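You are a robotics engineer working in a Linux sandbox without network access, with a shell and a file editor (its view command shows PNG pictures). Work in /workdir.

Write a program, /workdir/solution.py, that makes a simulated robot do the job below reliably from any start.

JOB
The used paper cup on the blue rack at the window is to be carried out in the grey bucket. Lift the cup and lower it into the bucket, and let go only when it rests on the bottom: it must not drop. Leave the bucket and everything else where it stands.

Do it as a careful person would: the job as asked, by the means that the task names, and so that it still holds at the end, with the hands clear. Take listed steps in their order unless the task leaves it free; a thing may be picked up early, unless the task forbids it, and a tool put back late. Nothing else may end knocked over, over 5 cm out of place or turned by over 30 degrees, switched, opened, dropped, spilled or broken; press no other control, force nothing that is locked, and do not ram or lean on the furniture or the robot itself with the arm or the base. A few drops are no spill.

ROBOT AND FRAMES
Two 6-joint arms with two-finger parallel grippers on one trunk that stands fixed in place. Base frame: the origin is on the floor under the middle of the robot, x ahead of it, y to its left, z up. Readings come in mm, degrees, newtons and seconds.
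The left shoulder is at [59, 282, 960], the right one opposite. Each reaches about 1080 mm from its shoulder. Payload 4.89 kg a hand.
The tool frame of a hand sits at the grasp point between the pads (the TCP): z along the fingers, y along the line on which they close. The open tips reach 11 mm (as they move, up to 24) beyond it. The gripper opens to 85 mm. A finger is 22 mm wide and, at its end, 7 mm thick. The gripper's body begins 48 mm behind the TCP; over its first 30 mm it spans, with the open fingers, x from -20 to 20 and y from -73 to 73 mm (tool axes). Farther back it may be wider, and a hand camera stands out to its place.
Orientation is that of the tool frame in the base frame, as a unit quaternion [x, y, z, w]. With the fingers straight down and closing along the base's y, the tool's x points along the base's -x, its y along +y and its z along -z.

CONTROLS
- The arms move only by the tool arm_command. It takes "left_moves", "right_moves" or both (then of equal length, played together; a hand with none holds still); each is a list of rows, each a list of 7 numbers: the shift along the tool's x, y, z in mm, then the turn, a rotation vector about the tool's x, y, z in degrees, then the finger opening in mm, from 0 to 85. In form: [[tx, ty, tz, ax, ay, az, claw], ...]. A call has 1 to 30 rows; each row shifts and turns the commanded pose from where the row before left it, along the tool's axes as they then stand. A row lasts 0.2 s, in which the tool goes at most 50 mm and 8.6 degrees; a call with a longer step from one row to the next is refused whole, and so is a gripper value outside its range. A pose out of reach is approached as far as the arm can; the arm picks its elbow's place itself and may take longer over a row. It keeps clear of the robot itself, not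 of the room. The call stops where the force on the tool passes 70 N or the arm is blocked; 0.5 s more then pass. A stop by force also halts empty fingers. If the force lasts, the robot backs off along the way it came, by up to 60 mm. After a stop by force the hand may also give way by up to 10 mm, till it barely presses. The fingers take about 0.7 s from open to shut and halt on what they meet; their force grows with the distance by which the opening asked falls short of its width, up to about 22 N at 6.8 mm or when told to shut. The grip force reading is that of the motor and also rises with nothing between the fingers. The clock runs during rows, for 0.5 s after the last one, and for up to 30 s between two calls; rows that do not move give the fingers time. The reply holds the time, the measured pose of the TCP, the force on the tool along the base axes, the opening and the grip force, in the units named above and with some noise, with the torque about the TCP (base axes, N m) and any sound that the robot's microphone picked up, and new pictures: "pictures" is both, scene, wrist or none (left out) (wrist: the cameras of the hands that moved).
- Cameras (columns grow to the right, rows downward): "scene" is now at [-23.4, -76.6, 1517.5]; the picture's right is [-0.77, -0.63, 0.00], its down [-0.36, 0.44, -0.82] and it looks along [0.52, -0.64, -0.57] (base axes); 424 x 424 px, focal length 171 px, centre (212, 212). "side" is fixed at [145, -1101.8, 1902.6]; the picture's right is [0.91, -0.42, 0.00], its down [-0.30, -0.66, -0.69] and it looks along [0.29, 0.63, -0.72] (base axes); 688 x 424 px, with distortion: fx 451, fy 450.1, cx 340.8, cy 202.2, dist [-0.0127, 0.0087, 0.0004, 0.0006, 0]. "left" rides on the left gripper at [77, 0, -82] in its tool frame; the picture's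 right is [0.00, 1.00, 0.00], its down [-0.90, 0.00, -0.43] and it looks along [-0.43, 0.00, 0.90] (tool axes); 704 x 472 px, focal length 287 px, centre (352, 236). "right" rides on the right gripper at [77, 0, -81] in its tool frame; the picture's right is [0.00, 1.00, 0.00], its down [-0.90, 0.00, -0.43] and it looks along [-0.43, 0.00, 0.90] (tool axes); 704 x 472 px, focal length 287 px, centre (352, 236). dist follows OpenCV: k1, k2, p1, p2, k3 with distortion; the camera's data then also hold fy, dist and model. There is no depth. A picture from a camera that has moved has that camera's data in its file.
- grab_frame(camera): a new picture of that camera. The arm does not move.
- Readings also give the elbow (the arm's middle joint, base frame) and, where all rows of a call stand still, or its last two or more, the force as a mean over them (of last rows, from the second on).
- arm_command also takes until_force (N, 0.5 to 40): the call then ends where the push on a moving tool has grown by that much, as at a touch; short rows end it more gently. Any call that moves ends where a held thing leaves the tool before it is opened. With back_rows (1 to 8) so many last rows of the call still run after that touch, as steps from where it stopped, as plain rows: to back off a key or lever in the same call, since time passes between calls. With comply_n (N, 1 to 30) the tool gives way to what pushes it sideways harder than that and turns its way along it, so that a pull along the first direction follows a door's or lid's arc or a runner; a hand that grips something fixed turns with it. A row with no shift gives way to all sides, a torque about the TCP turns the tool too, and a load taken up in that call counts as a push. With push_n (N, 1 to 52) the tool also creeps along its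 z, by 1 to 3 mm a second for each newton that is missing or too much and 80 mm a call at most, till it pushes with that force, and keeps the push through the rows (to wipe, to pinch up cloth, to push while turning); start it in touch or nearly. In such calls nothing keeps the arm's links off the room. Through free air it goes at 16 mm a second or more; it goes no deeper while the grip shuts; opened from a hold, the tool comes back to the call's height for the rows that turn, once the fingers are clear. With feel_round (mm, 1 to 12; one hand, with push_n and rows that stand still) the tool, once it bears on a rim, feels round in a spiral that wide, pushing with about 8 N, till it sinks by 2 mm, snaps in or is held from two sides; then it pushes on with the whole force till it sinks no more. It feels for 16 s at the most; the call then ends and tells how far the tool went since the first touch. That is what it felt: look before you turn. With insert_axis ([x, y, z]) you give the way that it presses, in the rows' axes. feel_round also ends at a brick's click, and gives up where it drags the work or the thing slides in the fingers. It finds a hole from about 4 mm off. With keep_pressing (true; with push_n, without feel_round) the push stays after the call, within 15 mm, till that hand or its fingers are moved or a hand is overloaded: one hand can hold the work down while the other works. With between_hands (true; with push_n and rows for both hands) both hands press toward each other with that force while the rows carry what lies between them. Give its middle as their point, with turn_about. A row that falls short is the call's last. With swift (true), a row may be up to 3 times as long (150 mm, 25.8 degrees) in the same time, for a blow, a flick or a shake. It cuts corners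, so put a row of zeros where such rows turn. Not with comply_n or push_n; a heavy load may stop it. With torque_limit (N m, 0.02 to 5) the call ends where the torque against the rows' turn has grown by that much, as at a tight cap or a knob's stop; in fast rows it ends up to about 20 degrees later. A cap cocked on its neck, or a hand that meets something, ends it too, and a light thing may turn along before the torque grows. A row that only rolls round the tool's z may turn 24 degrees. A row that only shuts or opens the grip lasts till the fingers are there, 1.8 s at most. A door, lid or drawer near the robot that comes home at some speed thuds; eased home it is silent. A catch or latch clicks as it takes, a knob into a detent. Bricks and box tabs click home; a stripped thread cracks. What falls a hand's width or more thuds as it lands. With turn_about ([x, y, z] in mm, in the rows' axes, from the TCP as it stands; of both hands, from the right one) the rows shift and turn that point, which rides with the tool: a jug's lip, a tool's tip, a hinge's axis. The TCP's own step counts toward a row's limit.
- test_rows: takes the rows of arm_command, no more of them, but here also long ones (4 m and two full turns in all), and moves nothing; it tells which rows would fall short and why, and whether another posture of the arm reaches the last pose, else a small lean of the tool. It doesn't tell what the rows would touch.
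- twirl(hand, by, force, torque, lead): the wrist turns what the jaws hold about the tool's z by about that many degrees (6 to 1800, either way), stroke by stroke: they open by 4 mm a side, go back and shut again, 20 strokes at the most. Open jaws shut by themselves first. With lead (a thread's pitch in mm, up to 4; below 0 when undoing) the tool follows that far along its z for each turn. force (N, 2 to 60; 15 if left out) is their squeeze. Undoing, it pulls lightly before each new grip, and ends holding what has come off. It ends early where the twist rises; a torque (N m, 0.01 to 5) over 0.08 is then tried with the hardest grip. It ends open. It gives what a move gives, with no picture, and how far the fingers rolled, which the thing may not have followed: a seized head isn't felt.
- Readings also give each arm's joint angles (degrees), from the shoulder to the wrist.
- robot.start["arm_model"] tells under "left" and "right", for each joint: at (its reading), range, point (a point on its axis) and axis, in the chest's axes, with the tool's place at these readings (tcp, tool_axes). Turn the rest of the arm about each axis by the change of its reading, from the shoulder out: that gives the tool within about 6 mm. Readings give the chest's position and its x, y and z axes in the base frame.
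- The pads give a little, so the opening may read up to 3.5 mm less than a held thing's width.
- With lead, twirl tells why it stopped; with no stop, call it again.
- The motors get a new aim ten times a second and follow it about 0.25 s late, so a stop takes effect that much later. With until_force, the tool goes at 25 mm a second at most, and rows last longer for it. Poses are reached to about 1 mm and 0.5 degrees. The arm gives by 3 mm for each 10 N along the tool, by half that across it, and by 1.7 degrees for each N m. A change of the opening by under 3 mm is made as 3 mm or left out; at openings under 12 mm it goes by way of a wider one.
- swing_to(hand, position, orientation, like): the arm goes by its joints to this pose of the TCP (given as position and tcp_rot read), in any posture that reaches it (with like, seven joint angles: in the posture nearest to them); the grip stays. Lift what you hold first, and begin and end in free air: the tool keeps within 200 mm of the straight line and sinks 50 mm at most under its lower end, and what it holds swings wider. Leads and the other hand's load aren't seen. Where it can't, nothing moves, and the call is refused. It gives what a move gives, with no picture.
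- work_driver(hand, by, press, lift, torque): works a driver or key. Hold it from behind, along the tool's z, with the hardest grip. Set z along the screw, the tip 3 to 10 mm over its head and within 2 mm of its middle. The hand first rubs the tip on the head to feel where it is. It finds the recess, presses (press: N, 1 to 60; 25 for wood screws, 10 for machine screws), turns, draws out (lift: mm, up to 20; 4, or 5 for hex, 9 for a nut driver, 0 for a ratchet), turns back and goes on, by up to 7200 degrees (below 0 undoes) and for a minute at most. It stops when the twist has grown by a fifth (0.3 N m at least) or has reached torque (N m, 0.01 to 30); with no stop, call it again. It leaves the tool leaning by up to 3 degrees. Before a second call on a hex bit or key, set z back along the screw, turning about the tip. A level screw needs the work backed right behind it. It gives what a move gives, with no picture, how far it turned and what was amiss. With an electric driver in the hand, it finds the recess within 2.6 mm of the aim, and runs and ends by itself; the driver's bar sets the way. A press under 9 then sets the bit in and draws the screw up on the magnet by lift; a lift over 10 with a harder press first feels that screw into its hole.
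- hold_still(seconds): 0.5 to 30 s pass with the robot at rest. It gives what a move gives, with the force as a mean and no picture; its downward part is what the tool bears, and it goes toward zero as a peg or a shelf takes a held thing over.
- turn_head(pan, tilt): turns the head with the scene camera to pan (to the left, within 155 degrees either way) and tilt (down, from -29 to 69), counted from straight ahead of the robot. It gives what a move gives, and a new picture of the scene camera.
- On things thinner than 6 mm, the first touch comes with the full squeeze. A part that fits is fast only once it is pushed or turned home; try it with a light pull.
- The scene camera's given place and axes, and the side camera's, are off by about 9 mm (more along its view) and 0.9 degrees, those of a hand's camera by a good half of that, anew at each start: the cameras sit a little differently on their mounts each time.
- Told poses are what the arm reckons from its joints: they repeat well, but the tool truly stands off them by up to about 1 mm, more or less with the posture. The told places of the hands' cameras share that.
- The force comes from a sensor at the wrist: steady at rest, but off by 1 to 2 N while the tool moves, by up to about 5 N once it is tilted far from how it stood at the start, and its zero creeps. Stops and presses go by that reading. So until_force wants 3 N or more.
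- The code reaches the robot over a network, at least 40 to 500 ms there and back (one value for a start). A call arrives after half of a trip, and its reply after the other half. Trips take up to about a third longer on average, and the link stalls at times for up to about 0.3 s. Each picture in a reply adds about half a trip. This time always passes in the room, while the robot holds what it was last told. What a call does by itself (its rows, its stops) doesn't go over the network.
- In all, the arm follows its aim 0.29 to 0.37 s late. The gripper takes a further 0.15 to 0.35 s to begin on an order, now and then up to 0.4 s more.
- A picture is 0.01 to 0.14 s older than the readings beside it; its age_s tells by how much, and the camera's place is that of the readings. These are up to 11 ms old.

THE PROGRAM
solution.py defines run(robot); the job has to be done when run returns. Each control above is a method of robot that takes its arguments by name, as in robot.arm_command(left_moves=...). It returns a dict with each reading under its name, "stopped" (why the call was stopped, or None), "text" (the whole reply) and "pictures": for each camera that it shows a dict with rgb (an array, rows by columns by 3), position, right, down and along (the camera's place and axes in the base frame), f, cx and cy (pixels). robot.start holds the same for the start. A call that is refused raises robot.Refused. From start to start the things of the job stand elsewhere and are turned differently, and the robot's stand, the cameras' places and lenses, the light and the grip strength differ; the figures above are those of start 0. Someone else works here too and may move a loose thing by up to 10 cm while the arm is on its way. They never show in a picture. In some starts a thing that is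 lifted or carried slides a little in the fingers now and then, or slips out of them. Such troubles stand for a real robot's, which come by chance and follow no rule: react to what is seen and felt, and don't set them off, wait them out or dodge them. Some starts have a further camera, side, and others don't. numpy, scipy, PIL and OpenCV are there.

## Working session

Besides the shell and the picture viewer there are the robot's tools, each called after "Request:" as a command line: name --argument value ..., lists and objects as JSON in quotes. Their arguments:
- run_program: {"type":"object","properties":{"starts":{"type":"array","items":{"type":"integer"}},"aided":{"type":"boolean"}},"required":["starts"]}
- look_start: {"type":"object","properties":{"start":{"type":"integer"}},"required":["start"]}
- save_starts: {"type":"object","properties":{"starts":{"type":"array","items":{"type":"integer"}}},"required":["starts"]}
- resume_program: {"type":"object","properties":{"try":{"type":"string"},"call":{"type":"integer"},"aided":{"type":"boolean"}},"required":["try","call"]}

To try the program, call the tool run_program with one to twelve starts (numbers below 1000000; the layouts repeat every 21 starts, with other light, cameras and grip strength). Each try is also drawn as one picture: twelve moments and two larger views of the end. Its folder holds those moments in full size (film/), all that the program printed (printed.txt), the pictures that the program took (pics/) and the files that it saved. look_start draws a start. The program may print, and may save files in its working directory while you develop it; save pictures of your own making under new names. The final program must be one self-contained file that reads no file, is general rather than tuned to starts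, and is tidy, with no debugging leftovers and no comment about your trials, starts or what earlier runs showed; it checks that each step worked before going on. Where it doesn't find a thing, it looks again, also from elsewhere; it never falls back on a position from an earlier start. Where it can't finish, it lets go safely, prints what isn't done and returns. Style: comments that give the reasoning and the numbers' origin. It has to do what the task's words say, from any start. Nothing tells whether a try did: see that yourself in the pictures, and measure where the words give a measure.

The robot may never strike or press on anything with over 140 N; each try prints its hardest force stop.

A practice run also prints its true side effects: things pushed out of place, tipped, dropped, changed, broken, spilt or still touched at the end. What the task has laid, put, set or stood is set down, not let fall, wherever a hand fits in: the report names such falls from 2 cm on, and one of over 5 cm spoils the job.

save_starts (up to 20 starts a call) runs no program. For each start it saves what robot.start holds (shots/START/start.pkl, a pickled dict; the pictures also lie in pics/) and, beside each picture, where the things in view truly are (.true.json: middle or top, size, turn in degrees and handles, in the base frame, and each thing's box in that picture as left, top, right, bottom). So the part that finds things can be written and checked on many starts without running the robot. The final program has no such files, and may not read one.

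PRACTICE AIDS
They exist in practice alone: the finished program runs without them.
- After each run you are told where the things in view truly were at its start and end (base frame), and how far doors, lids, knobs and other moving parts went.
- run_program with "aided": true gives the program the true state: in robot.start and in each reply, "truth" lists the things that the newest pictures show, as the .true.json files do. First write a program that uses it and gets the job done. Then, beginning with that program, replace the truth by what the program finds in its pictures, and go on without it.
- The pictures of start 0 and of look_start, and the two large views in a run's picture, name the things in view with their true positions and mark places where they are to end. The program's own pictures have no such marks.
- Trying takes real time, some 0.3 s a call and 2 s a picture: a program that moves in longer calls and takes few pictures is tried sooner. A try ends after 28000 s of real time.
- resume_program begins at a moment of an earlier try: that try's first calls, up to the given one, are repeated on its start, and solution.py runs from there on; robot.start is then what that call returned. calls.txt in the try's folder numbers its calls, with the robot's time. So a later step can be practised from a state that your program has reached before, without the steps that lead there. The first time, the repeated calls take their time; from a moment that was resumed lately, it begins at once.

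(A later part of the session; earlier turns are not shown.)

```bash
cd /workdir && cat solution.py | sed -n 860,1300p
```

```text
def plan_travel(space, start, goal, opening, cup_in_hand):
    """From one pose in free air to another, and whether that way is clear.

    Where the straight way is tight, it goes higher up, or first draws the hand in.
    """
    ends = np.array([start, goal])
    inward = unit(SHOULDER - place(ends)) * (1, 1, 0)
    ways = [[goal]] + [[*leaned(shift(lift * Z + draw * inward) @ ends, pivot(cup_in_hand)), goal]
                       for draw in (0, 80) for lift in (50, 100, 150)]
    costs = [space.cost(route([start] + way, 25)[1:], opening, cup_in_hand) for way in ways]
    blocked = np.array([np.isinf(cost).sum() for cost in costs])
    tightest = np.array([np.minimum(cost, 1e5).max() for cost in costs])
    # The fewest blocked poses come first, then the most room, then the shortest detour.
    best = np.argmin(1e6 * blocked + tightest + 50 * np.arange(len(ways)))
    return ways[best], blocked[best] == 0


def plan_peek(space, start, opening, cup_in_hand):
    """A pose over the bucket from which the camera sees its bottom, past the fingers and the cup."""
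    yaw, pitch, sway = combinations(range(0, 360, 30), range(-30, 31, 15), range(-30, 31, 10))
    above = shift(place(space.bucket) + (BUCKET.height + CUP.height + 50) * Z)
    tools = leaned(above @ turn(Z, yaw) @ turn(Y, 180 + pitch) @ turn(X, sway), pivot(cup_in_hand))
    turned = angle(axis(tools), -Z) + 0.3 * np.abs(Posture(tools).roll - Posture(start).roll)
    edge = BOTTOM_RADIUS * level(np.arange(0, 360, 15))
    rays = carry(np.linalg.inv(tools) @ space.bucket, edge) - CAMERA
    right, down, along = np.moveaxis(rays @ CAMERA_AXES.T, -1, 0)
    seen = (np.abs(right) < 1.1 * along) & (np.abs(down) < 0.72 * along)  # nine tenths of the picture
    for *centre, radius in with_cup(hand_balls(opening)[:-2], cup_in_hand):
        toward = centre - CAMERA
        seen &= angle(unit(rays), unit(toward)) > np.degrees(np.arcsin(radius / length(toward)))
    # Two thirds of the bottom's edge are plenty.
    costs = space.cost(tools, opening, cup_in_hand) + 1000 * np.maximum(0.67 - seen.mean(1), 0) + turned
    if not np.isfinite(costs.min()):
        raise Setback("the bucket is out of reach")
    return tools[np.argmin(costs)]


def plan_views(space, target, toward, slant, distance):
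    """Three poses in a row from which the camera sees the target, slanting about toward a heading.

    For a far target the arm needs a greater slant: it brings the camera nearer to the shoulder.
    """
    aside, more = combinations(np.arange(-90, 91, 10), np.arange(0, 25, 4))
    # The camera looks 25 degrees ahead of the fingers. The target is to be 14 degrees
    # above the picture's middle, well clear of them.
    sight = turn(Z, toward + aside) @ turn(Y, 180 - slant - more)
    tools = shift(target - distance * axis(sight)) @ sight @ turn(Y, 25 - 14) @ shift(-CAMERA)
    # Any lean has to be the same for the whole row: it is that of its farthest pose.
    slots = np.arange(3)
    rows = leaned(tools[:, None] @ shift(np.outer(slots - 1, BASELINE * Y)), CAMERA)
    leans = angle(axis(rows), axis(tools)[:, None])
    farthest = np.argmax(leans, 1)[:, None]
    rows = (rows[np.arange(len(rows))[:, None], farthest]
            @ shift((slots - farthest)[..., None] * BASELINE * Y))
    # The picture ends 39 degrees above its middle: a lean of 12 still leaves the target well in it.
    possible = (Posture(rows).ease().min(1) > 5) & (leans.max(1) <= 12.1)
    costs = np.where(possible, np.abs(aside) + 2 * more + leans.max(1), np.inf)
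    if space is not None:
        sight_line = target - np.linspace(0.25, 1, 12)[:, None] * distance * axis(sight)[:, None]
        # What comes nearer to the line of sight than a cup's radius hides a part of it.
        hidden = np.maximum(45 - space.distance(sight_line).min(1), 0)
        costs += space.cost(rows, WIDE_OPEN).max(1) + 3 * hidden
    if not np.isfinite(costs.min()):
        raise Setback("no viewpoint is within reach")
    return rows[np.argmin(costs)]

# ---------------------------------------------------------------- acting

def measured(readings, side):
    """The pose of a hand's tool in a reply of the robot."""
    pose = shift(np.array(readings[side + "_position"], float))
    pose[:3, :3] = Rotation.from_quat(readings[side + "_tcp_rot"]).as_matrix()
    return pose


class Hand:
    """The right hand with its camera."""

    def __init__(self, robot):
        self.robot, self.readings = robot, robot.start
        self.opening = WIDE_OPEN
        self.cup = None  # the cup's pose in the tool frame while it is held
        self.slipped = False  # whether the last hold ended by a slip
        self.mount_error, self.mount_match = np.zeros(3), FINGERS_SEEN

    @property
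    def pose(self):
        return measured(self.readings, "right")

    def command(self, moves, **options):
        """Runs rows at the present opening; tells whether they ended at an expected touch."""
        rows = np.c_[moves, np.full(len(moves), self.opening)].tolist()
        for first in range(0, len(rows), 30):
            try:
                self.readings = self.robot.arm_command(right_moves=rows[first:first + 30], **options)
            except self.robot.Refused as refusal:
                raise Setback(f"a move was refused: {refusal}")
            stopped = self.readings["stopped"]
            if not stopped:
                continue
            if "force on the tool changed" in stopped:
                return True
            if "left the tool" not in stopped:
                raise Setback(stopped)
            # A light cup can lose touch with a pad for a moment, so the fingers' readings decide.
            if self.cup is not None:
                self.check_hold()
                raise Setback("the cup has shifted in the fingers")
            break
        return False

    def move(self, poses, careful=False):
        """Goes through the poses. A careful move is slow and ends at a touch of 5 N,
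        well above the 2 N that the sensor is off in motion."""
        options = {"until_force": 5} if careful else {}
        if self.command(steps(route([self.pose, *poses], 30)), **options):
            raise Setback("the hand touched something on its way")
        # Poses are reached to about 1 mm and 0.5 degrees; six times that is a real miss.
        miss = steps(np.array([self.pose, poses[-1]]))[0]
        if length(miss[:3]) > 6 or length(miss[3:]) > 3:
            raise Setback("the arm fell short of its aim")

    def grip(self, opening):
        """Sets the opening and waits till the fingers, which start late, are at rest."""
        self.opening = opening
        self.command(np.zeros((3, 6)))
        for _ in range(4):
            before = self.readings["right_gripper_width"]
            self.readings = self.robot.hold_still(seconds=0.5)
            if abs(self.readings["right_gripper_width"] - before) < 0.6:
                break

    def check_hold(self):
        """Empty jaws shut to 0, or stay at their opening with next to no force.
        On the cup's curved wall they stay 5 to 7 mm apart."""
        if self.readings["right_gripper_width"] < 2 or self.readings["right_gripper_force"] < 0.7:
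            self.cup, self.slipped = None, True
            raise Setback("the cup is not in the hand")

    def shoot(self):
        """A shot: a new picture, and the tool's pose with it."""
        return self.robot.grab_frame(camera="right")["pictures"]["right"], self.pose

    def view(self, shot, hide_cup=False):
        """The view of a shot, without the fingers and, if asked, without the held cup."""
        balls = hand_balls(self.readings["right_gripper_width"])
        return View(*shot, self.mount_error, with_cup(balls, self.cup if hide_cup else None))

    def calibrate(self, shots):
        """Corrects the camera's place by shots with the fingers wide open, if they show them better."""
        error, match = find_mount_error([View(*shot, np.zeros(3), np.zeros((0, 4))) for shot in shots])
        if match > self.mount_match:
            self.mount_error, self.mount_match = error, match


class Job:
    """The steps of the job, and what is known of the room so far."""

    ATTEMPTS = 8
    # One picture tells the held cup's distance only by its size, to within 16 mm.
    # With 6 mm for the rack's height, that is how far off the expected touch may come.
    HOLD_DOUBT, DEPTH_DOUBT = 16.0, 22.0
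    # The head faces the work at the start. Each lookout: the target's and the camera's
    # heading, counted from the head's, and the camera's slant from the vertical.
    LOOKOUTS = ((0, 0, 41), (0, 40, 33), (0, -25, 33), (35, 35, 41), (-35, -35, 41))

    def __init__(self, robot):
        self.robot, self.hand = robot, Hand(robot)
        self.space = self.pick = None
        self.way_out = []  # poses that lead from a tight place up into free air
        self.chances = 0  # how often the present hold may still go to the bucket

    def park_left_arm(self):
        """Up clear of the things on the rack, then beside its shoulder, out of the right arm's way."""
        start, aside = measured(self.hand.readings, "left"), vector(250, 600, 1420)
        if length(place(start) - aside) < 30:
            return
        corners = [place(start), np.maximum(place(start), (-np.inf, -np.inf, aside[2])), aside]
        points = np.vstack([np.linspace(a, b, int(length(b - a) / 40) + 2)[:-1]
                            for a, b in zip(corners, corners[1:])] + [aside])
        moves = steps(shift(points - place(start)) @ start)
        rows = np.c_[moves, np.full(len(moves), WIDE_OPEN)].tolist()
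        self.hand.readings = self.robot.arm_command(left_moves=rows)
        if length(place(measured(self.hand.readings, "left")) - aside) >= 30:
            raise Setback("the left arm did not get out of the way")

    def travel(self, goal):
        """Through free air. Until the room is mapped, the hand only moves high above the rack."""
        hand = self.hand
        if self.space is None:
            hand.move([goal])
        else:
            way, clear = plan_travel(self.space, hand.pose, goal, hand.opening, hand.cup)
            hand.move(way, careful=not clear)

    def go_down(self, way):
        """From the top of a way, carefully down to its last pose but one."""
        self.way_out = list(way[::-1])
        self.hand.move(way[:-1], careful=True)

    def clear_off(self):
        """Back into free air, the way that was planned."""
        higher = [pose for pose in self.way_out if place(pose)[2] > place(self.hand.pose)[2] + 3]
        if higher:
            self.hand.move(higher)
        self.way_out = []

    def shoot_row(self, target, toward, slant, distance):
        """Three shots of a target, side by side."""
        poses = plan_views(self.space, target, toward, slant, distance)
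        self.travel(poses[0])
        shots = [self.hand.shoot()]
        for pose in poses[1:]:
            self.hand.move([pose])
            shots.append(self.hand.shoot())
        return shots

    def overviews(self):
        """Targets and rows of shots from one lookout after another, 520 mm above a working height."""
        ahead = self.robot.start["head pan, tilt"][0]
        for aside, toward, slant in self.LOOKOUTS:
            target = 650 * level(ahead + aside) + (SHOULDER[2] + 40) * Z
            yield target, self.shoot_row(target, ahead + toward, slant, 520 / np.cos(np.radians(slant)))

    def look_from_afar(self):
        """Finds rack, bucket and cup roughly. Returns the cup, the points and a view of the bucket."""
        hand = self.hand
        bucket, cup, points = None, None, np.zeros((0, 3))
        for target, shots in self.overviews():
            hand.calibrate(shots)
            views = [hand.view(shot) for shot in shots]
            points = np.vstack([points, stereo_points(views)])
            rack = rack_height(points)
            if rack is not None and bucket is None:
                bucket, bucket_view = find_bucket(views, rack, target, 600), views[1]
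            if rack is not None and cup is None:
                cup = find_cup(views, rack, target, 600)
            if bucket is not None:
                self.space = Space(points, rack, bucket, cup)
                if cup is not None:
                    return cup, points, bucket_view
        raise Setback("the bucket is not in sight" if bucket is None else "the cup is not in sight")

    def survey(self):
        """Finds the cup, maps what is round it from close by, and returns its pose."""
        self.hand.opening = WIDE_OPEN
        rough, far_points, bucket_view = self.look_from_afar()
        spot, rack = middle(rough), self.space.rack
        # The first heading is that of the arm's own plane, where it reaches farthest.
        for aside in (-25, 15, -65):
            shots = self.shoot_row(spot, heading(spot - SHOULDER) + aside, 24, 430)
            views = [self.hand.view(shot) for shot in shots]
            points = stereo_points(views)
            # From this close a carton's top may fill more of the picture than the rack's.
            near_rack = (length(points - spot) < 300) & (np.abs(points[:, 2] - rack) < 30)
            rack = rack_height(points[near_rack]) or rack
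            # It may have been moved by 100 mm in the meantime.
            cup = find_cup(views, rack, spot, 150)
            if cup is not None:
                break
        else:
            raise Setback("the cup is not where it seemed to be")
        bucket = refit_bucket([bucket_view, *views], rack, self.space.bucket)
        # Near the cup only the closer, finer points count.
        points = np.vstack([points, far_points[length((far_points - middle(cup))[:, :2]) > 220]])
        self.space = Space(points, rack, bucket, cup)
        return cup

    def take(self, planned, pick):
        """Closes in on the cup in three stages, with a look at each, grips it and lifts it."""
        hand, cup = self.hand, planned
        hand.opening = pick.grasp.opening
        self.travel(pick.way_in[0])
        self.go_down(pick.way_in)
        for back in STAGES:
            for _ in range(4):
                correction = cup @ np.linalg.inv(planned)
                self.way_out = list(correction @ pick.way_in[::-1])
                hand.move([correction @ pick.tool @ shift(-back * Z)], careful=True)
                before, cup = cup, track_cup(hand.view(hand.shoot()), cup)
                # A shift that uses up most of the margin needs a new plan, a smaller one is followed.
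                if cup is None or length(middle(cup) - middle(planned)) > 20:
                    raise Setback("the cup has been moved")
                if length(middle(cup) - middle(before)) < 3:
                    break
            else:
                raise Setback("the cup does not keep still")
        # The close look gives the rack's height better than the stereo did.
        self.space.rack = self.space.bucket[2, 3] = lowest(cup)
        self.pick = pick._replace(way_out=correction @ pick.way_out)
        hand.grip(pick.grasp.hold)
        hand.check_hold()
        hand.cup, hand.slipped = np.linalg.inv(pick.grasp.pose), False
        # The hold is checked again after a short lift, where the cup can still be put back.
        self.way_out = list(self.pick.way_out)
        hand.move(self.way_out[1:3], careful=True)
        hand.check_hold()
        if find_held_cup(hand.view(hand.shoot()), hand.cup) is None:
            self.set_down(self.pick.way_out[2::-1])
            self.way_out = list(self.pick.way_out)
            raise Setback("the cup sits askew in the hand")
        self.clear_off()

    def set_down(self, way):
        """Takes the held cup down a way until it bears on what is under it, lets go and clears off."""
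        hand, rest = self.hand, way[-1]
        self.go_down(way)
        hand.check_hold()
        # A touch that comes again at the same height is no noise of the force sensor.
        for _ in range(4):
            before = place(hand.pose)
            # At 10 mm a second the arm's lag presses only a few newtons past the touch.
            path = between(hand.pose, shift(-self.DEPTH_DOUBT * Z) @ rest, 2)
            if not hand.command(steps(path), until_force=3):
                raise Setback("the cup met no bottom")
            if length(place(hand.pose) - before) < 3:
                break
        else:
            raise Setback("the cup does not come to rest")
        if place(hand.pose)[2] > place(rest)[2] + self.DEPTH_DOUBT:
            raise Setback("the hand was stopped above the bottom")
        # The hand eases off after a touch; a millimetre on, the cup bears on the bottom again.
        hand.command(steps(np.array([hand.pose, shift(-Z) @ hand.pose])))
        hand.cup = None
        hand.grip(self.pick.grasp.opening)
        self.clear_off()

    def put_back(self):
        """Sets the held cup down where it was taken."""
        self.travel(self.pick.way_out[-1])
        self.set_down(self.pick.way_out[::-1])

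    def shift_cup(self, cup):
        """Lays a cup whose ends can't be reached down again where its foot is free."""
        pick = plan_pick(self.space, cup, SIDE_GRASPS)
        way = None if pick is None else plan_shift(self.space, cup, pick)
        if way is None:
            raise Setback("there is no room for the hand at the cup")
        self.take(cup, pick)
        self.travel(way[0])
        self.set_down(way)

    def fetch_cup(self):
        """Finds the cup and lifts it by one of its ends."""
        for _ in range(3):
            cup = self.survey()
            pick = plan_pick(self.space, cup, END_GRASPS)
            self.chances = 0 if pick is None else 2
            if pick is not None:
                return self.take(cup, pick)
            self.shift_cup(cup)
        raise Setback("neither end of the cup can be reached")

    def refind_bucket(self):
        """Looks for the bucket from afar, past the held cup."""
        for target, shots in self.overviews():
            bucket = find_bucket([self.hand.view(shot, hide_cup=True) for shot in shots],
                                 self.space.rack, target, 600)
            if bucket is not None:
                return bucket
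        raise Setback("the bucket is not in sight")

    def look_into_bucket(self):
        """A shot from above the bucket."""
        hand = self.hand
        self.travel(plan_peek(self.space, hand.pose, hand.opening, hand.cup))
        return hand.shoot()

    def lower_into_bucket(self):
        """Carries the cup over the bucket, checks where both are, and sets the cup down in it."""
        hand, space = self.hand, self.space
        for _ in range(4):
            shot = self.look_into_bucket()
            hand.check_hold()
            cup = find_held_cup(hand.view(shot), hand.cup)
            # Smaller changes than these are within the error of the match.
            if cup is not None and (length(middle(cup) - middle(hand.cup)) > self.HOLD_DOUBT
                                    or angle(axis(cup), axis(hand.cup)) > 8):
                hand.cup = cup
            before, seen = space.bucket, find_bottom(hand.view(shot, hide_cup=True), space.bucket)
            space.bucket = self.refind_bucket() if seen is None else seen
            # A bucket that isn't where it was is looked at again from right above.
            if seen is not None and length(place(seen) - place(before)) < 25:
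                break
        else:
            raise Setback("the bucket does not keep its place")
        way = plan_descent(space, hand.cup, self.pick.grasp.opening)
        if way is None:
            raise Setback("the hand does not fit into the bucket")
        self.travel(way[0])
        self.set_down(way)

    def cup_is_in_bucket(self):
        return find_cup_inside(self.hand.view(self.look_into_bucket()), self.space.bucket) is not None

    def attempt(self):
        """Goes on from wherever things stand, until the cup shows in the bucket."""
        hand = self.hand
        self.park_left_arm()
        # A cup that has left the hand may be on the rack, or in the bucket already.
        was_in_hand = hand.cup is None and self.pick is not None
        if was_in_hand:
            hand.grip(max(hand.opening, self.pick.grasp.opening))
        self.clear_off()
        if was_in_hand and self.cup_is_in_bucket():
            return
        # A hold that has failed twice, or is only good for the rack, makes way for a fresh one.
        if hand.cup is not None and self.chances == 0:
            self.put_back()
        if hand.cup is None:
            self.fetch_cup()
        self.chances -= 1
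        self.lower_into_bucket()
        if not self.cup_is_in_bucket():
            raise Setback("the cup does not show in the bucket")

    def do(self):
        """Tries until the job is done, or else frees the hand and gives up."""
        for _ in range(self.ATTEMPTS):
            try:
                return self.attempt()
            except Setback as setback:
                print(f"Setback: {setback}.")
        self.clear_off()
        if self.hand.cup is not None:
            self.put_back()
        raise Setback("too many setbacks")


def run(robot):
    job = Job(robot)
    try:
        job.do()
    except (Setback, robot.Refused) as reason:
        print(f"Not done: the cup is not in the bucket ({reason}).")
    else:
        print("Not done as asked: the cup is in the bucket, but it slipped from the fingers."
              if job.hand.slipped else "The cup rests on the bottom of the bucket.")
```

```bash
cd /workdir && cat build.sh && for f in src/*.py; do echo "== $f"; head -3 $f | cat -A | cut -c1-80; echo ...; tail -3 $f | cat -A | cut -c1-80; done; grep -n "first heading" -r src
```

```text
#!/bin/bash
cd /workdir
cat src/*.py > final.py
if [ "$1" = final ]; then cp final.py solution.py; else cat final.py dev/wrap.py > solution.py; fi
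python3 -m py_compile solution.py
== src/a_base.py
"""Lower the paper cup into the bucket and let go of it when it rests on the bot
$
The right hand does the work and its camera does the looking:$
...
    return np.vstack([balls, np.c_[carry(cup_in_hand, held[:, :3]), held[:, 3]]]
$
$
== src/b_arm.py
# ---------------------------------------------------------------- the right arm
$
# From robot.start["arm_model"]: a point on the first joint's axis at shoulder h
...
    return np.c_[place(change), Rotation.from_matrix(change[:, :3, :3]).as_rotve
$
$
== src/c_vision.py
# ---------------------------------------------------------------- seeing$
$
# The least share of a model's edges that has to show for a thing to count as se
...
        results.append(fit(top_match, [view], model, (*guess, floor), (2, 2, 4),
    cup = best_of(results, TOP_SEEN)$
    return find_cup([view], floor, place(bucket), 50, SHADED_CUP_SEEN) if cup is
== src/d_space.py
# ---------------------------------------------------------------- free space$
$
BASELINE = 60.0  # between the pictures of a row: a pixel is then about 10 mm of
...
        return np.where(possible, cost, np.inf)$
$
$
== src/e_plan.py
# ---------------------------------------------------------------- planning$
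$
# A grasp: the tool's pose in the cup's frame, the openings for coming or going 
...
        raise Setback("no viewpoint is within reach")$
    return rows[np.argmin(costs)]$
$
== src/f_job.py
# ---------------------------------------------------------------- acting$
$
def measured(readings, side):$
...
    else:$
        print("Not done as asked: the cup is in the bucket, but it slipped from 
              if job.hand.slipped else "The cup rests on the bottom of the bucke
src/f_job.py:183:        # The first heading is that of the arm's own plane, where it reaches farthest.
```

```bash
cd /workdir && printf '\n\n' >> src/c_vision.py && printf '\n' >> src/e_plan.py && sed -i "s|# The first heading is that of the arm's own plane, where it reaches farthest.|# The first heading is near the arm's own plane, where it reaches farthest; then 40 to each side.|" src/f_job.py && ./build.sh final && grep -n -B4 '^# ------' solution.py | cut -c1-110 && awk 'length>110' solution.py | wc -l && md5sum solution.py
```

```text
42-class Setback(Exception):
43-    """A step did not work out."""
44-
45-
46:# ---------------------------------------------------------------- geometry
--
168-    held = cup_balls()
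169-    return np.vstack([balls, np.c_[carry(cup_in_hand, held[:, :3]), held[:, 3]]])
170-
171-
172:# ---------------------------------------------------------------- the right arm
--
271-    change = np.linalg.inv(poses[:-1]) @ poses[1:]
272-    return np.c_[place(change), Rotation.from_matrix(change[:, :3, :3]).as_rotvec(degrees=True)]
273-
274-
275:# ---------------------------------------------------------------- seeing
--
598-    cup = best_of(results, TOP_SEEN)
599-    return find_cup([view], floor, place(bucket), 50, SHADED_CUP_SEEN) if cup is None else cup
600-
601-
602:# ---------------------------------------------------------------- free space
--
741-        cost = (np.maximum(self.MARGIN - room, 0) ** 2).sum(-1) + np.maximum(12 - ease, 0) ** 2
742-        return np.where(possible, cost, np.inf)
743-
744-
745:# ---------------------------------------------------------------- planning
--
927-        raise Setback("no viewpoint is within reach")
928-    return rows[np.argmin(costs)]
929-
930-
931:# ---------------------------------------------------------------- acting
0
547de7ded0718bd0336f1996e894dfac  solution.py
```

Request:
run_program --starts '[300,301,302,303,304,305,306,307,308,309,310,315]' --aided false

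```text
start 300: the program ran to its end; ended at 76 s after 40 calls; force stops 0; side effects: none; picture: runs/020_start300/film.png
truly, at the start (base frame, mm): paper cup middle [556.0, 116.0, 1036.0], turned 137.0 degrees; bucket middle [779.0, -59.0, 1102.0], turned 84.0 degrees
truly, at the end (base frame, mm): paper cup middle [818.0, -61.0, 1040.0], turned 130.0 degrees; bucket middle [779.0, -59.0, 1102.0], turned 84.0 degrees; bucket handle middle [911.0, -73.0, 1208.0], turned to 93.0 degrees (shut 93.0, open -93.0)
truly, parts that move: bucket handle turns from 93 (shut) to -93 (open) degrees: 93 at the start, 93 to 93 on the way, 93 at the end
The cup rests on the bottom of the bucket.

start 301: the program ran to its end; ended at 80 s after 44 calls; force stops 0; side effects: none; picture: runs/020_start301/film.png
truly, at the start (base frame, mm): paper cup middle [576.0, 65.0, 1036.0], turned 175.0 degrees; bucket middle [720.0, -225.0, 1102.0], turned -32.0 degrees; bucket handle middle [650.0, -338.0, 1208.0], turned to 93.0 degrees (shut 93.0, open -93.0)
truly, at the end (base frame, mm): paper cup middle [734.0, -213.0, 1040.0], turned 145.0 degrees; bucket middle [720.0, -225.0, 1102.0], turned -32.0 degrees; bucket handle middle [650.0, -338.0, 1208.0], turned to 93.0 degrees (shut 93.0, open -93.0)
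truly, parts that move: bucket handle turns from 93 (shut) to -93 (open) degrees: 93 at the start, 93 to 93 on the way, 93 at the end
The cup rests on the bottom of the bucket.

start 302: the program ran to its end; ended at 91 s after 40 calls; force stops 0; side effects: none; picture: runs/020_start302/film.png
truly, at the start (base frame, mm): paper cup middle [505.0, 222.0, 1036.0], turned -71.0 degrees; bucket middle [706.0, -160.0, 1102.0], turned -9.0 degrees; bucket handle middle [686.0, -291.0, 1208.0], turned to 93.0 degrees (shut 93.0, open -93.0)
truly, at the end (base frame, mm): paper cup middle [725.0, -149.0, 1040.0], turned -114.0 degrees; bucket middle [706.0, -160.0, 1102.0], turned -9.0 degrees; bucket handle middle [686.0, -291.0, 1208.0], turned to 93.0 degrees (shut 93.0, open -93.0)
truly, parts that move: bucket handle turns from 93 (shut) to -93 (open) degrees: 93 at the start, 93 to 93 on the way, 93 at the end
The cup rests on the bottom of the bucket.

start 303: the program ran to its end; ended at 95 s after 42 calls; force stops 0; side effects: none; picture: runs/020_start303/film.png
truly, at the start (base frame, mm): paper cup middle [641.0, 148.0, 1036.0], turned 87.0 degrees; bucket middle [708.0, -93.0, 1102.0], turned -106.0 degrees; bucket handle middle [580.0, -57.0, 1208.0], turned to 93.0 degrees (shut 93.0, open -93.0)
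truly, at the end (base frame, mm): paper cup middle [728.0, -103.0, 1040.0], turned 32.0 degrees; bucket middle [708.0, -93.0, 1102.0], turned -106.0 degrees; bucket handle middle [580.0, -57.0, 1208.0], turned to 93.0 degrees (shut 93.0, open -93.0)
truly, parts that move: bucket handle turns from 93 (shut) to -93 (open) degrees: 93 at the start, 93 to 93 on the way, 93 at the end
The cup rests on the bottom of the bucket.

start 304: the program ran to its end; ended at 90 s after 40 calls; force stops 0; side effects: none; picture: runs/020_start304/film.png
truly, at the start (base frame, mm): paper cup middle [471.0, 146.0, 1036.0], turned 100.0 degrees; bucket middle [790.0, -192.0, 1102.0], turned -9.0 degrees
truly, at the end (base frame, mm): paper cup middle [812.0, -204.0, 1040.0], turned 72.0 degrees; bucket middle [790.0, -192.0, 1102.0], turned -9.0 degrees; bucket handle middle [770.0, -323.0, 1208.0], turned to 93.0 degrees (shut 93.0, open -93.0)
truly, parts that move: bucket handle turns from 93 (shut) to -93 (open) degrees: 93 at the start, 93 to 93 on the way, 93 at the end
The cup rests on the bottom of the bucket.

start 305: the program ran to its end; ended at 96 s after 40 calls; force stops 0; side effects: none; picture: runs/020_start305/film.png
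truly, at the start (base frame, mm): paper cup middle [620.0, 5.0, 1036.0], turned -101.0 degrees; bucket middle [855.0, -317.0, 1102.0], turned 166.0 degrees
truly, at the end (base frame, mm): paper cup middle [877.0, -330.0, 1040.0], turned -115.0 degrees; bucket middle [855.0, -317.0, 1102.0], turned 166.0 degrees; bucket handle middle [888.0, -189.0, 1208.0], turned to 93.0 degrees (shut 93.0, open -93.0)
truly, parts that move: bucket handle turns from 93 (shut) to -93 (open) degrees: 93 at the start, 93 to 93 on the way, 93 at the end
The cup rests on the bottom of the bucket.

start 306: the program ran to its end; ended at 81 s after 40 calls; force stops 0; side effects: none; picture: runs/020_start306/film.png
truly, at the start (base frame, mm): paper cup middle [579.0, 238.0, 1036.0], turned -70.0 degrees; bucket middle [778.0, -107.0, 1102.0], turned -39.0 degrees; bucket handle middle [695.0, -211.0, 1208.0], turned to 93.0 degrees (shut 93.0, open -93.0)
truly, at the end (base frame, mm): paper cup middle [799.0, -93.0, 1040.0], turned -83.0 degrees; bucket middle [778.0, -107.0, 1102.0], turned -39.0 degrees; bucket handle middle [695.0, -211.0, 1208.0], turned to 93.0 degrees (shut 93.0, open -93.0)
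truly, parts that move: bucket handle turns from 93 (shut) to -93 (open) degrees: 93 at the start, 93 to 93 on the way, 93 at the end
The cup rests on the bottom of the bucket.

start 307: the program ran to its end; ended at 102 s after 55 calls; force stops 0; side effects: none; picture: runs/020_start307/film.png
truly, at the start (base frame, mm): paper cup middle [624.0, -187.0, 1036.0], turned 39.0 degrees; bucket middle [726.0, -506.0, 1102.0], turned -67.0 degrees; oil filter middle [560.0, 365.0, 1018.0], turned -90.0 degrees; oil filter middle [570.0, 205.0, 1018.0], turned -90.0 degrees; water pump box middle [680.0, 361.0, 1055.0], turned -102.0 degrees; water pump box middle [700.0, 182.0, 1055.0], turned -102.0 degrees; oil filter middle [580.0, 63.0, 1024.0], turned -90.0 degrees; bucket handle middle [604.0, -559.0, 1208.0], turned to 93.0 degrees (shut 93.0, open -93.0); belt tensioner box middle [740.0, -18.0, 1030.0], turned -102.0 degrees
truly, at the end (base frame, mm): paper cup middle [744.0, -526.0, 1040.0], turned 14.0 degrees; bucket middle [726.0, -506.0, 1102.0], turned -67.0 degrees; bucket handle middle [604.0, -559.0, 1208.0], turned to 93.0 degrees (shut 93.0, open -93.0); lid middle [750.0, -858.0, 1285.0], turned -90.0 degrees
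truly, parts that move: bucket handle turns from 93 (shut) to -93 (open) degrees: 93 at the start, 93 to 93 on the way, 93 at the end
Setback: the cup has been moved.
The cup rests on the bottom of the bucket.

start 308: the program ran to its end; ended at 79 s after 40 calls; force stops 0; side effects: none; picture: runs/020_start308/film.png
truly, at the start (base frame, mm): paper cup middle [564.0, 47.0, 1036.0], turned 71.0 degrees; bucket middle [693.0, -216.0, 1102.0], turned 128.0 degrees
truly, at the end (base frame, mm): paper cup middle [712.0, -228.0, 1040.0], turned 58.0 degrees; bucket middle [693.0, -216.0, 1102.0], turned 128.0 degrees; bucket handle middle [798.0, -135.0, 1208.0], turned to 93.0 degrees (shut 93.0, open -93.0)
truly, parts that move: bucket handle turns from 93 (shut) to -93 (open) degrees: 93 at the start, 93 to 93 on the way, 93 at the end
The cup rests on the bottom of the bucket.

start 309: the program ran to its end; ended at 78 s after 42 calls; force stops 0; side effects: none; picture: runs/020_start309/film.png
truly, at the start (base frame, mm): paper cup middle [567.0, -45.0, 1036.0], turned -55.0 degrees; bucket middle [667.0, -345.0, 1102.0], turned 174.0 degrees; bucket handle middle [680.0, -213.0, 1208.0], turned to 93.0 degrees (shut 93.0, open -93.0)
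truly, at the end (base frame, mm): paper cup middle [686.0, -326.0, 1040.0], turned -87.0 degrees; bucket middle [667.0, -345.0, 1102.0], turned 174.0 degrees; bucket handle middle [680.0, -213.0, 1208.0], turned to 93.0 degrees (shut 93.0, open -93.0); lid middle [750.0, -758.0, 1285.0], turned -90.0 degrees
truly, parts that move: bucket handle turns from 93 (shut) to -93 (open) degrees: 93 at the start, 93 to 93 on the way, 93 at the end
The cup rests on the bottom of the bucket.

start 310: the program ran to its end; ended at 78 s after 38 calls; force stops 0; side effects: none; picture: runs/020_start310/film.png
truly, at the start (base frame, mm): paper cup middle [556.0, 1.0, 1036.0], turned -53.0 degrees; bucket middle [785.0, -306.0, 1102.0], turned -116.0 degrees; bucket handle middle [666.0, -248.0, 1208.0], turned to 93.0 degrees (shut 93.0, open -93.0)
truly, at the end (base frame, mm): paper cup middle [802.0, -320.0, 1040.0], turned -86.0 degrees; bucket middle [785.0, -306.0, 1102.0], turned -116.0 degrees; bucket handle middle [666.0, -248.0, 1208.0], turned to 93.0 degrees (shut 93.0, open -93.0)
truly, parts that move: bucket handle turns from 93 (shut) to -93 (open) degrees: 93 at the start, 93 to 93 on the way, 93 at the end
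The cup rests on the bottom of the bucket.

start 315: the program ran to its end; ended at 109 s after 40 calls; force stops 0; side effects: none; picture: runs/020_start315/film.png
truly, at the start (base frame, mm): paper cup middle [448.0, -416.0, 1005.0], turned 21.0 degrees; bucket middle [441.0, -686.0, 1102.0], turned 61.0 degrees; oil filter middle [706.0, -15.0, 1018.0], turned -135.0 degrees
truly, at the end (base frame, mm): paper cup middle [422.0, -695.0, 1040.0], turned 135.0 degrees; bucket middle [441.0, -686.0, 1102.0], turned 61.0 degrees; bucket handle middle [558.0, -750.0, 1208.0], turned to 93.0 degrees (shut 93.0, open -93.0); water pump box middle [762.0, -496.0, 1225.0], turned -138.0 degrees
truly, parts that move: bucket handle turns from 93 (shut) to -93 (open) degrees: 93 at the start, 93 to 93 on the way, 93 at the end
The cup rests on the bottom of the bucket.
```

View /workdir/runs/020_start300/film.png

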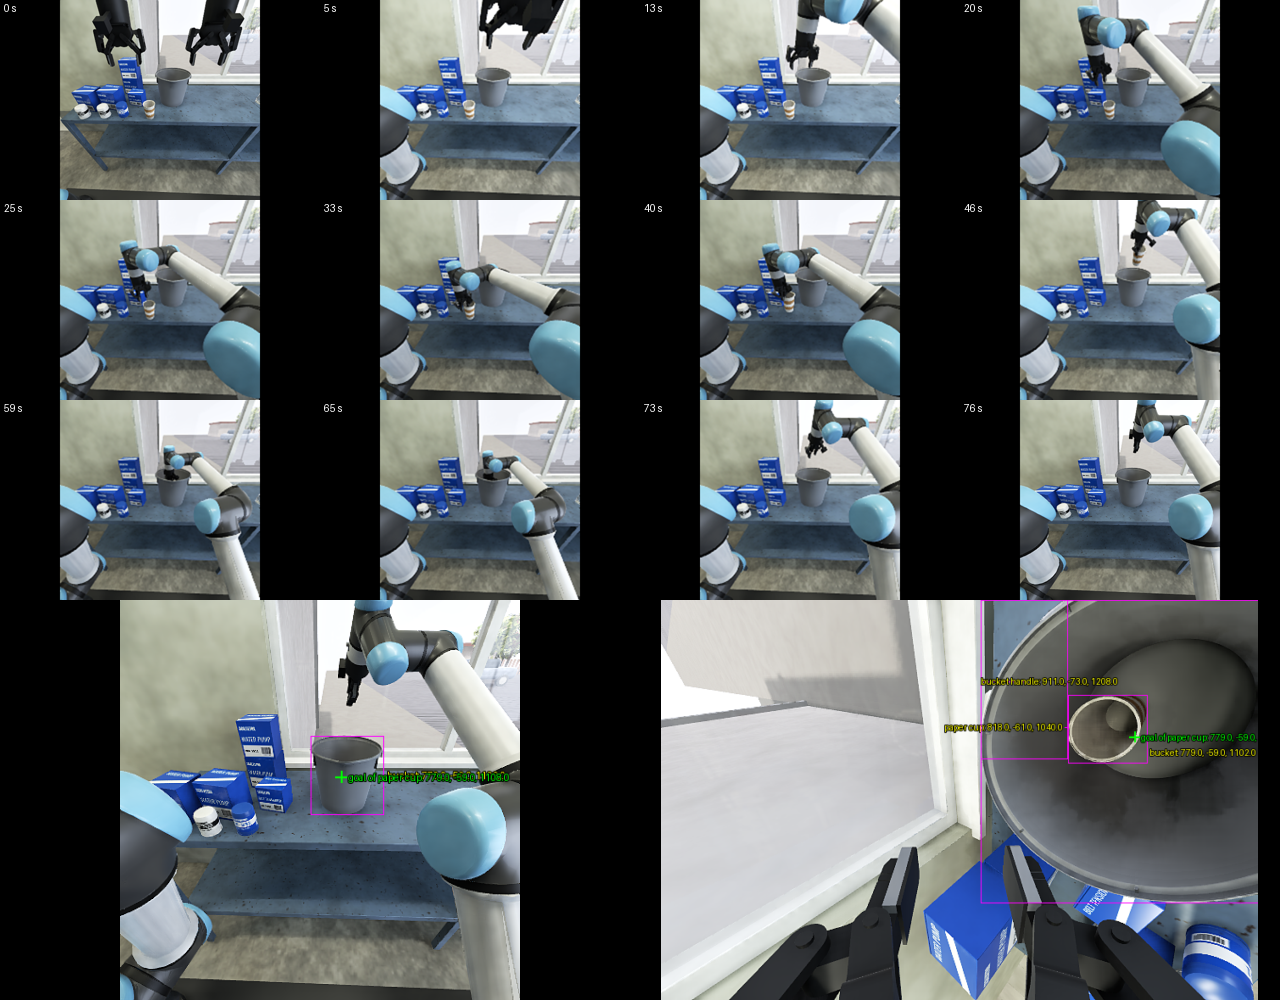

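View /workdir/runs/020_start315/film.png

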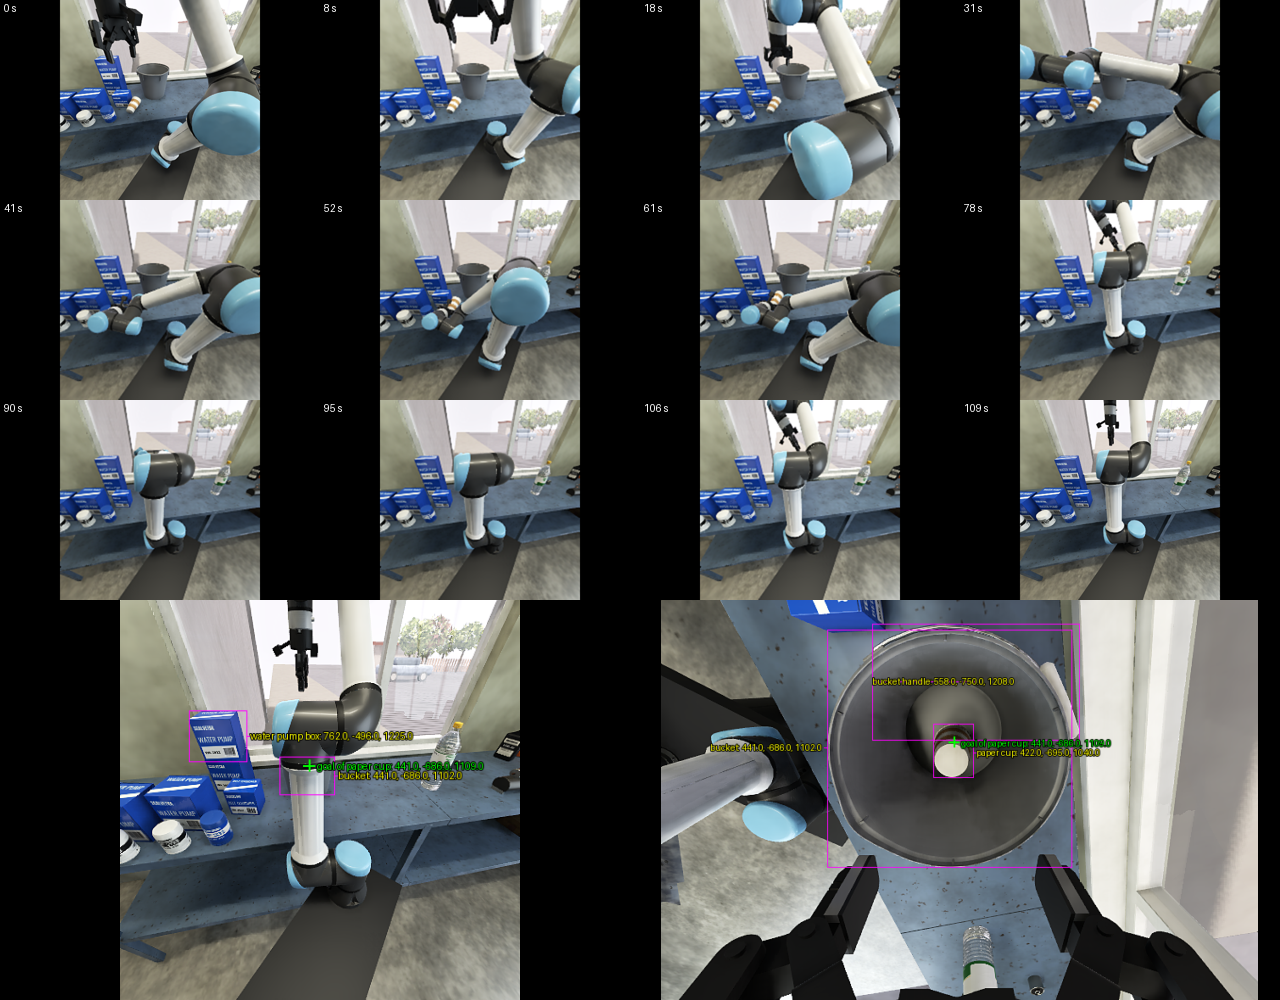

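View /workdir/runs/020_start307/film.png

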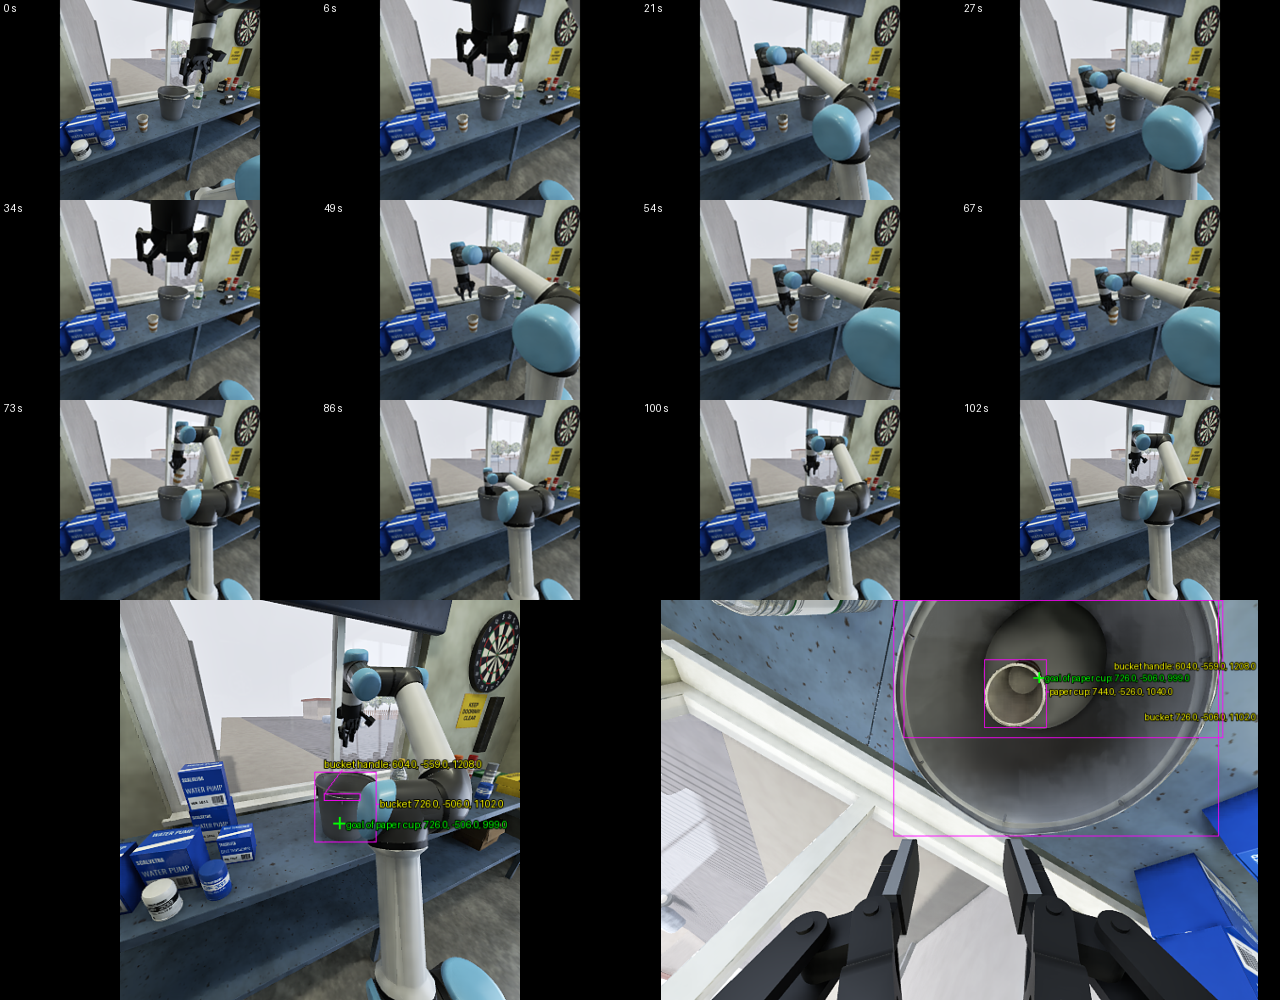

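```bash
cd /workdir && md5sum solution.py && ls runs/020_start315 && cat runs/020_start315/calls.txt | cut -c1-220 && cat runs/020_start315/printed.txt
```

```text
547de7ded0718bd0336f1996e894dfac  solution.py
calls.txt
film
film.png
pics
printed.txt
solution.py
1 4.2 s arm_command
2 7.9 s arm_command
3 8.3 s grab_frame
4 10.1 s arm_command
5 10.5 s grab_frame
6 12.4 s arm_command
7 13.0 s grab_frame
8 18.2 s arm_command
9 18.8 s grab_frame
10 20.5 s arm_command
11 21.0 s grab_frame
12 22.7 s arm_command
13 23.2 s grab_frame
14 30.8 s arm_command
15 41.1 s arm_command
16 43.5 s arm_command
17 44.0 s grab_frame
18 45.6 s arm_command
19 46.1 s grab_frame
20 48.9 s arm_command
21 49.4 s grab_frame
22 52.1 s arm_command
23 52.5 s grab_frame
24 55.2 s arm_command
25 56.7 s hold_still
26 61.3 s arm_command
27 61.8 s grab_frame
28 65.6 s arm_command
29 70.7 s arm_command
30 71.1 s grab_frame
31 78.3 s arm_command
32 90.0 s arm_command
33 95.3 s arm_command
34 96.9 s arm_command
35 98.3 s arm_command
36 100.4 s arm_command
37 101.8 s hold_still
38 106.2 s arm_command
39 108.5 s arm_command
40 109.0 s grab_frame
The cup rests on the bottom of the bucket.
```

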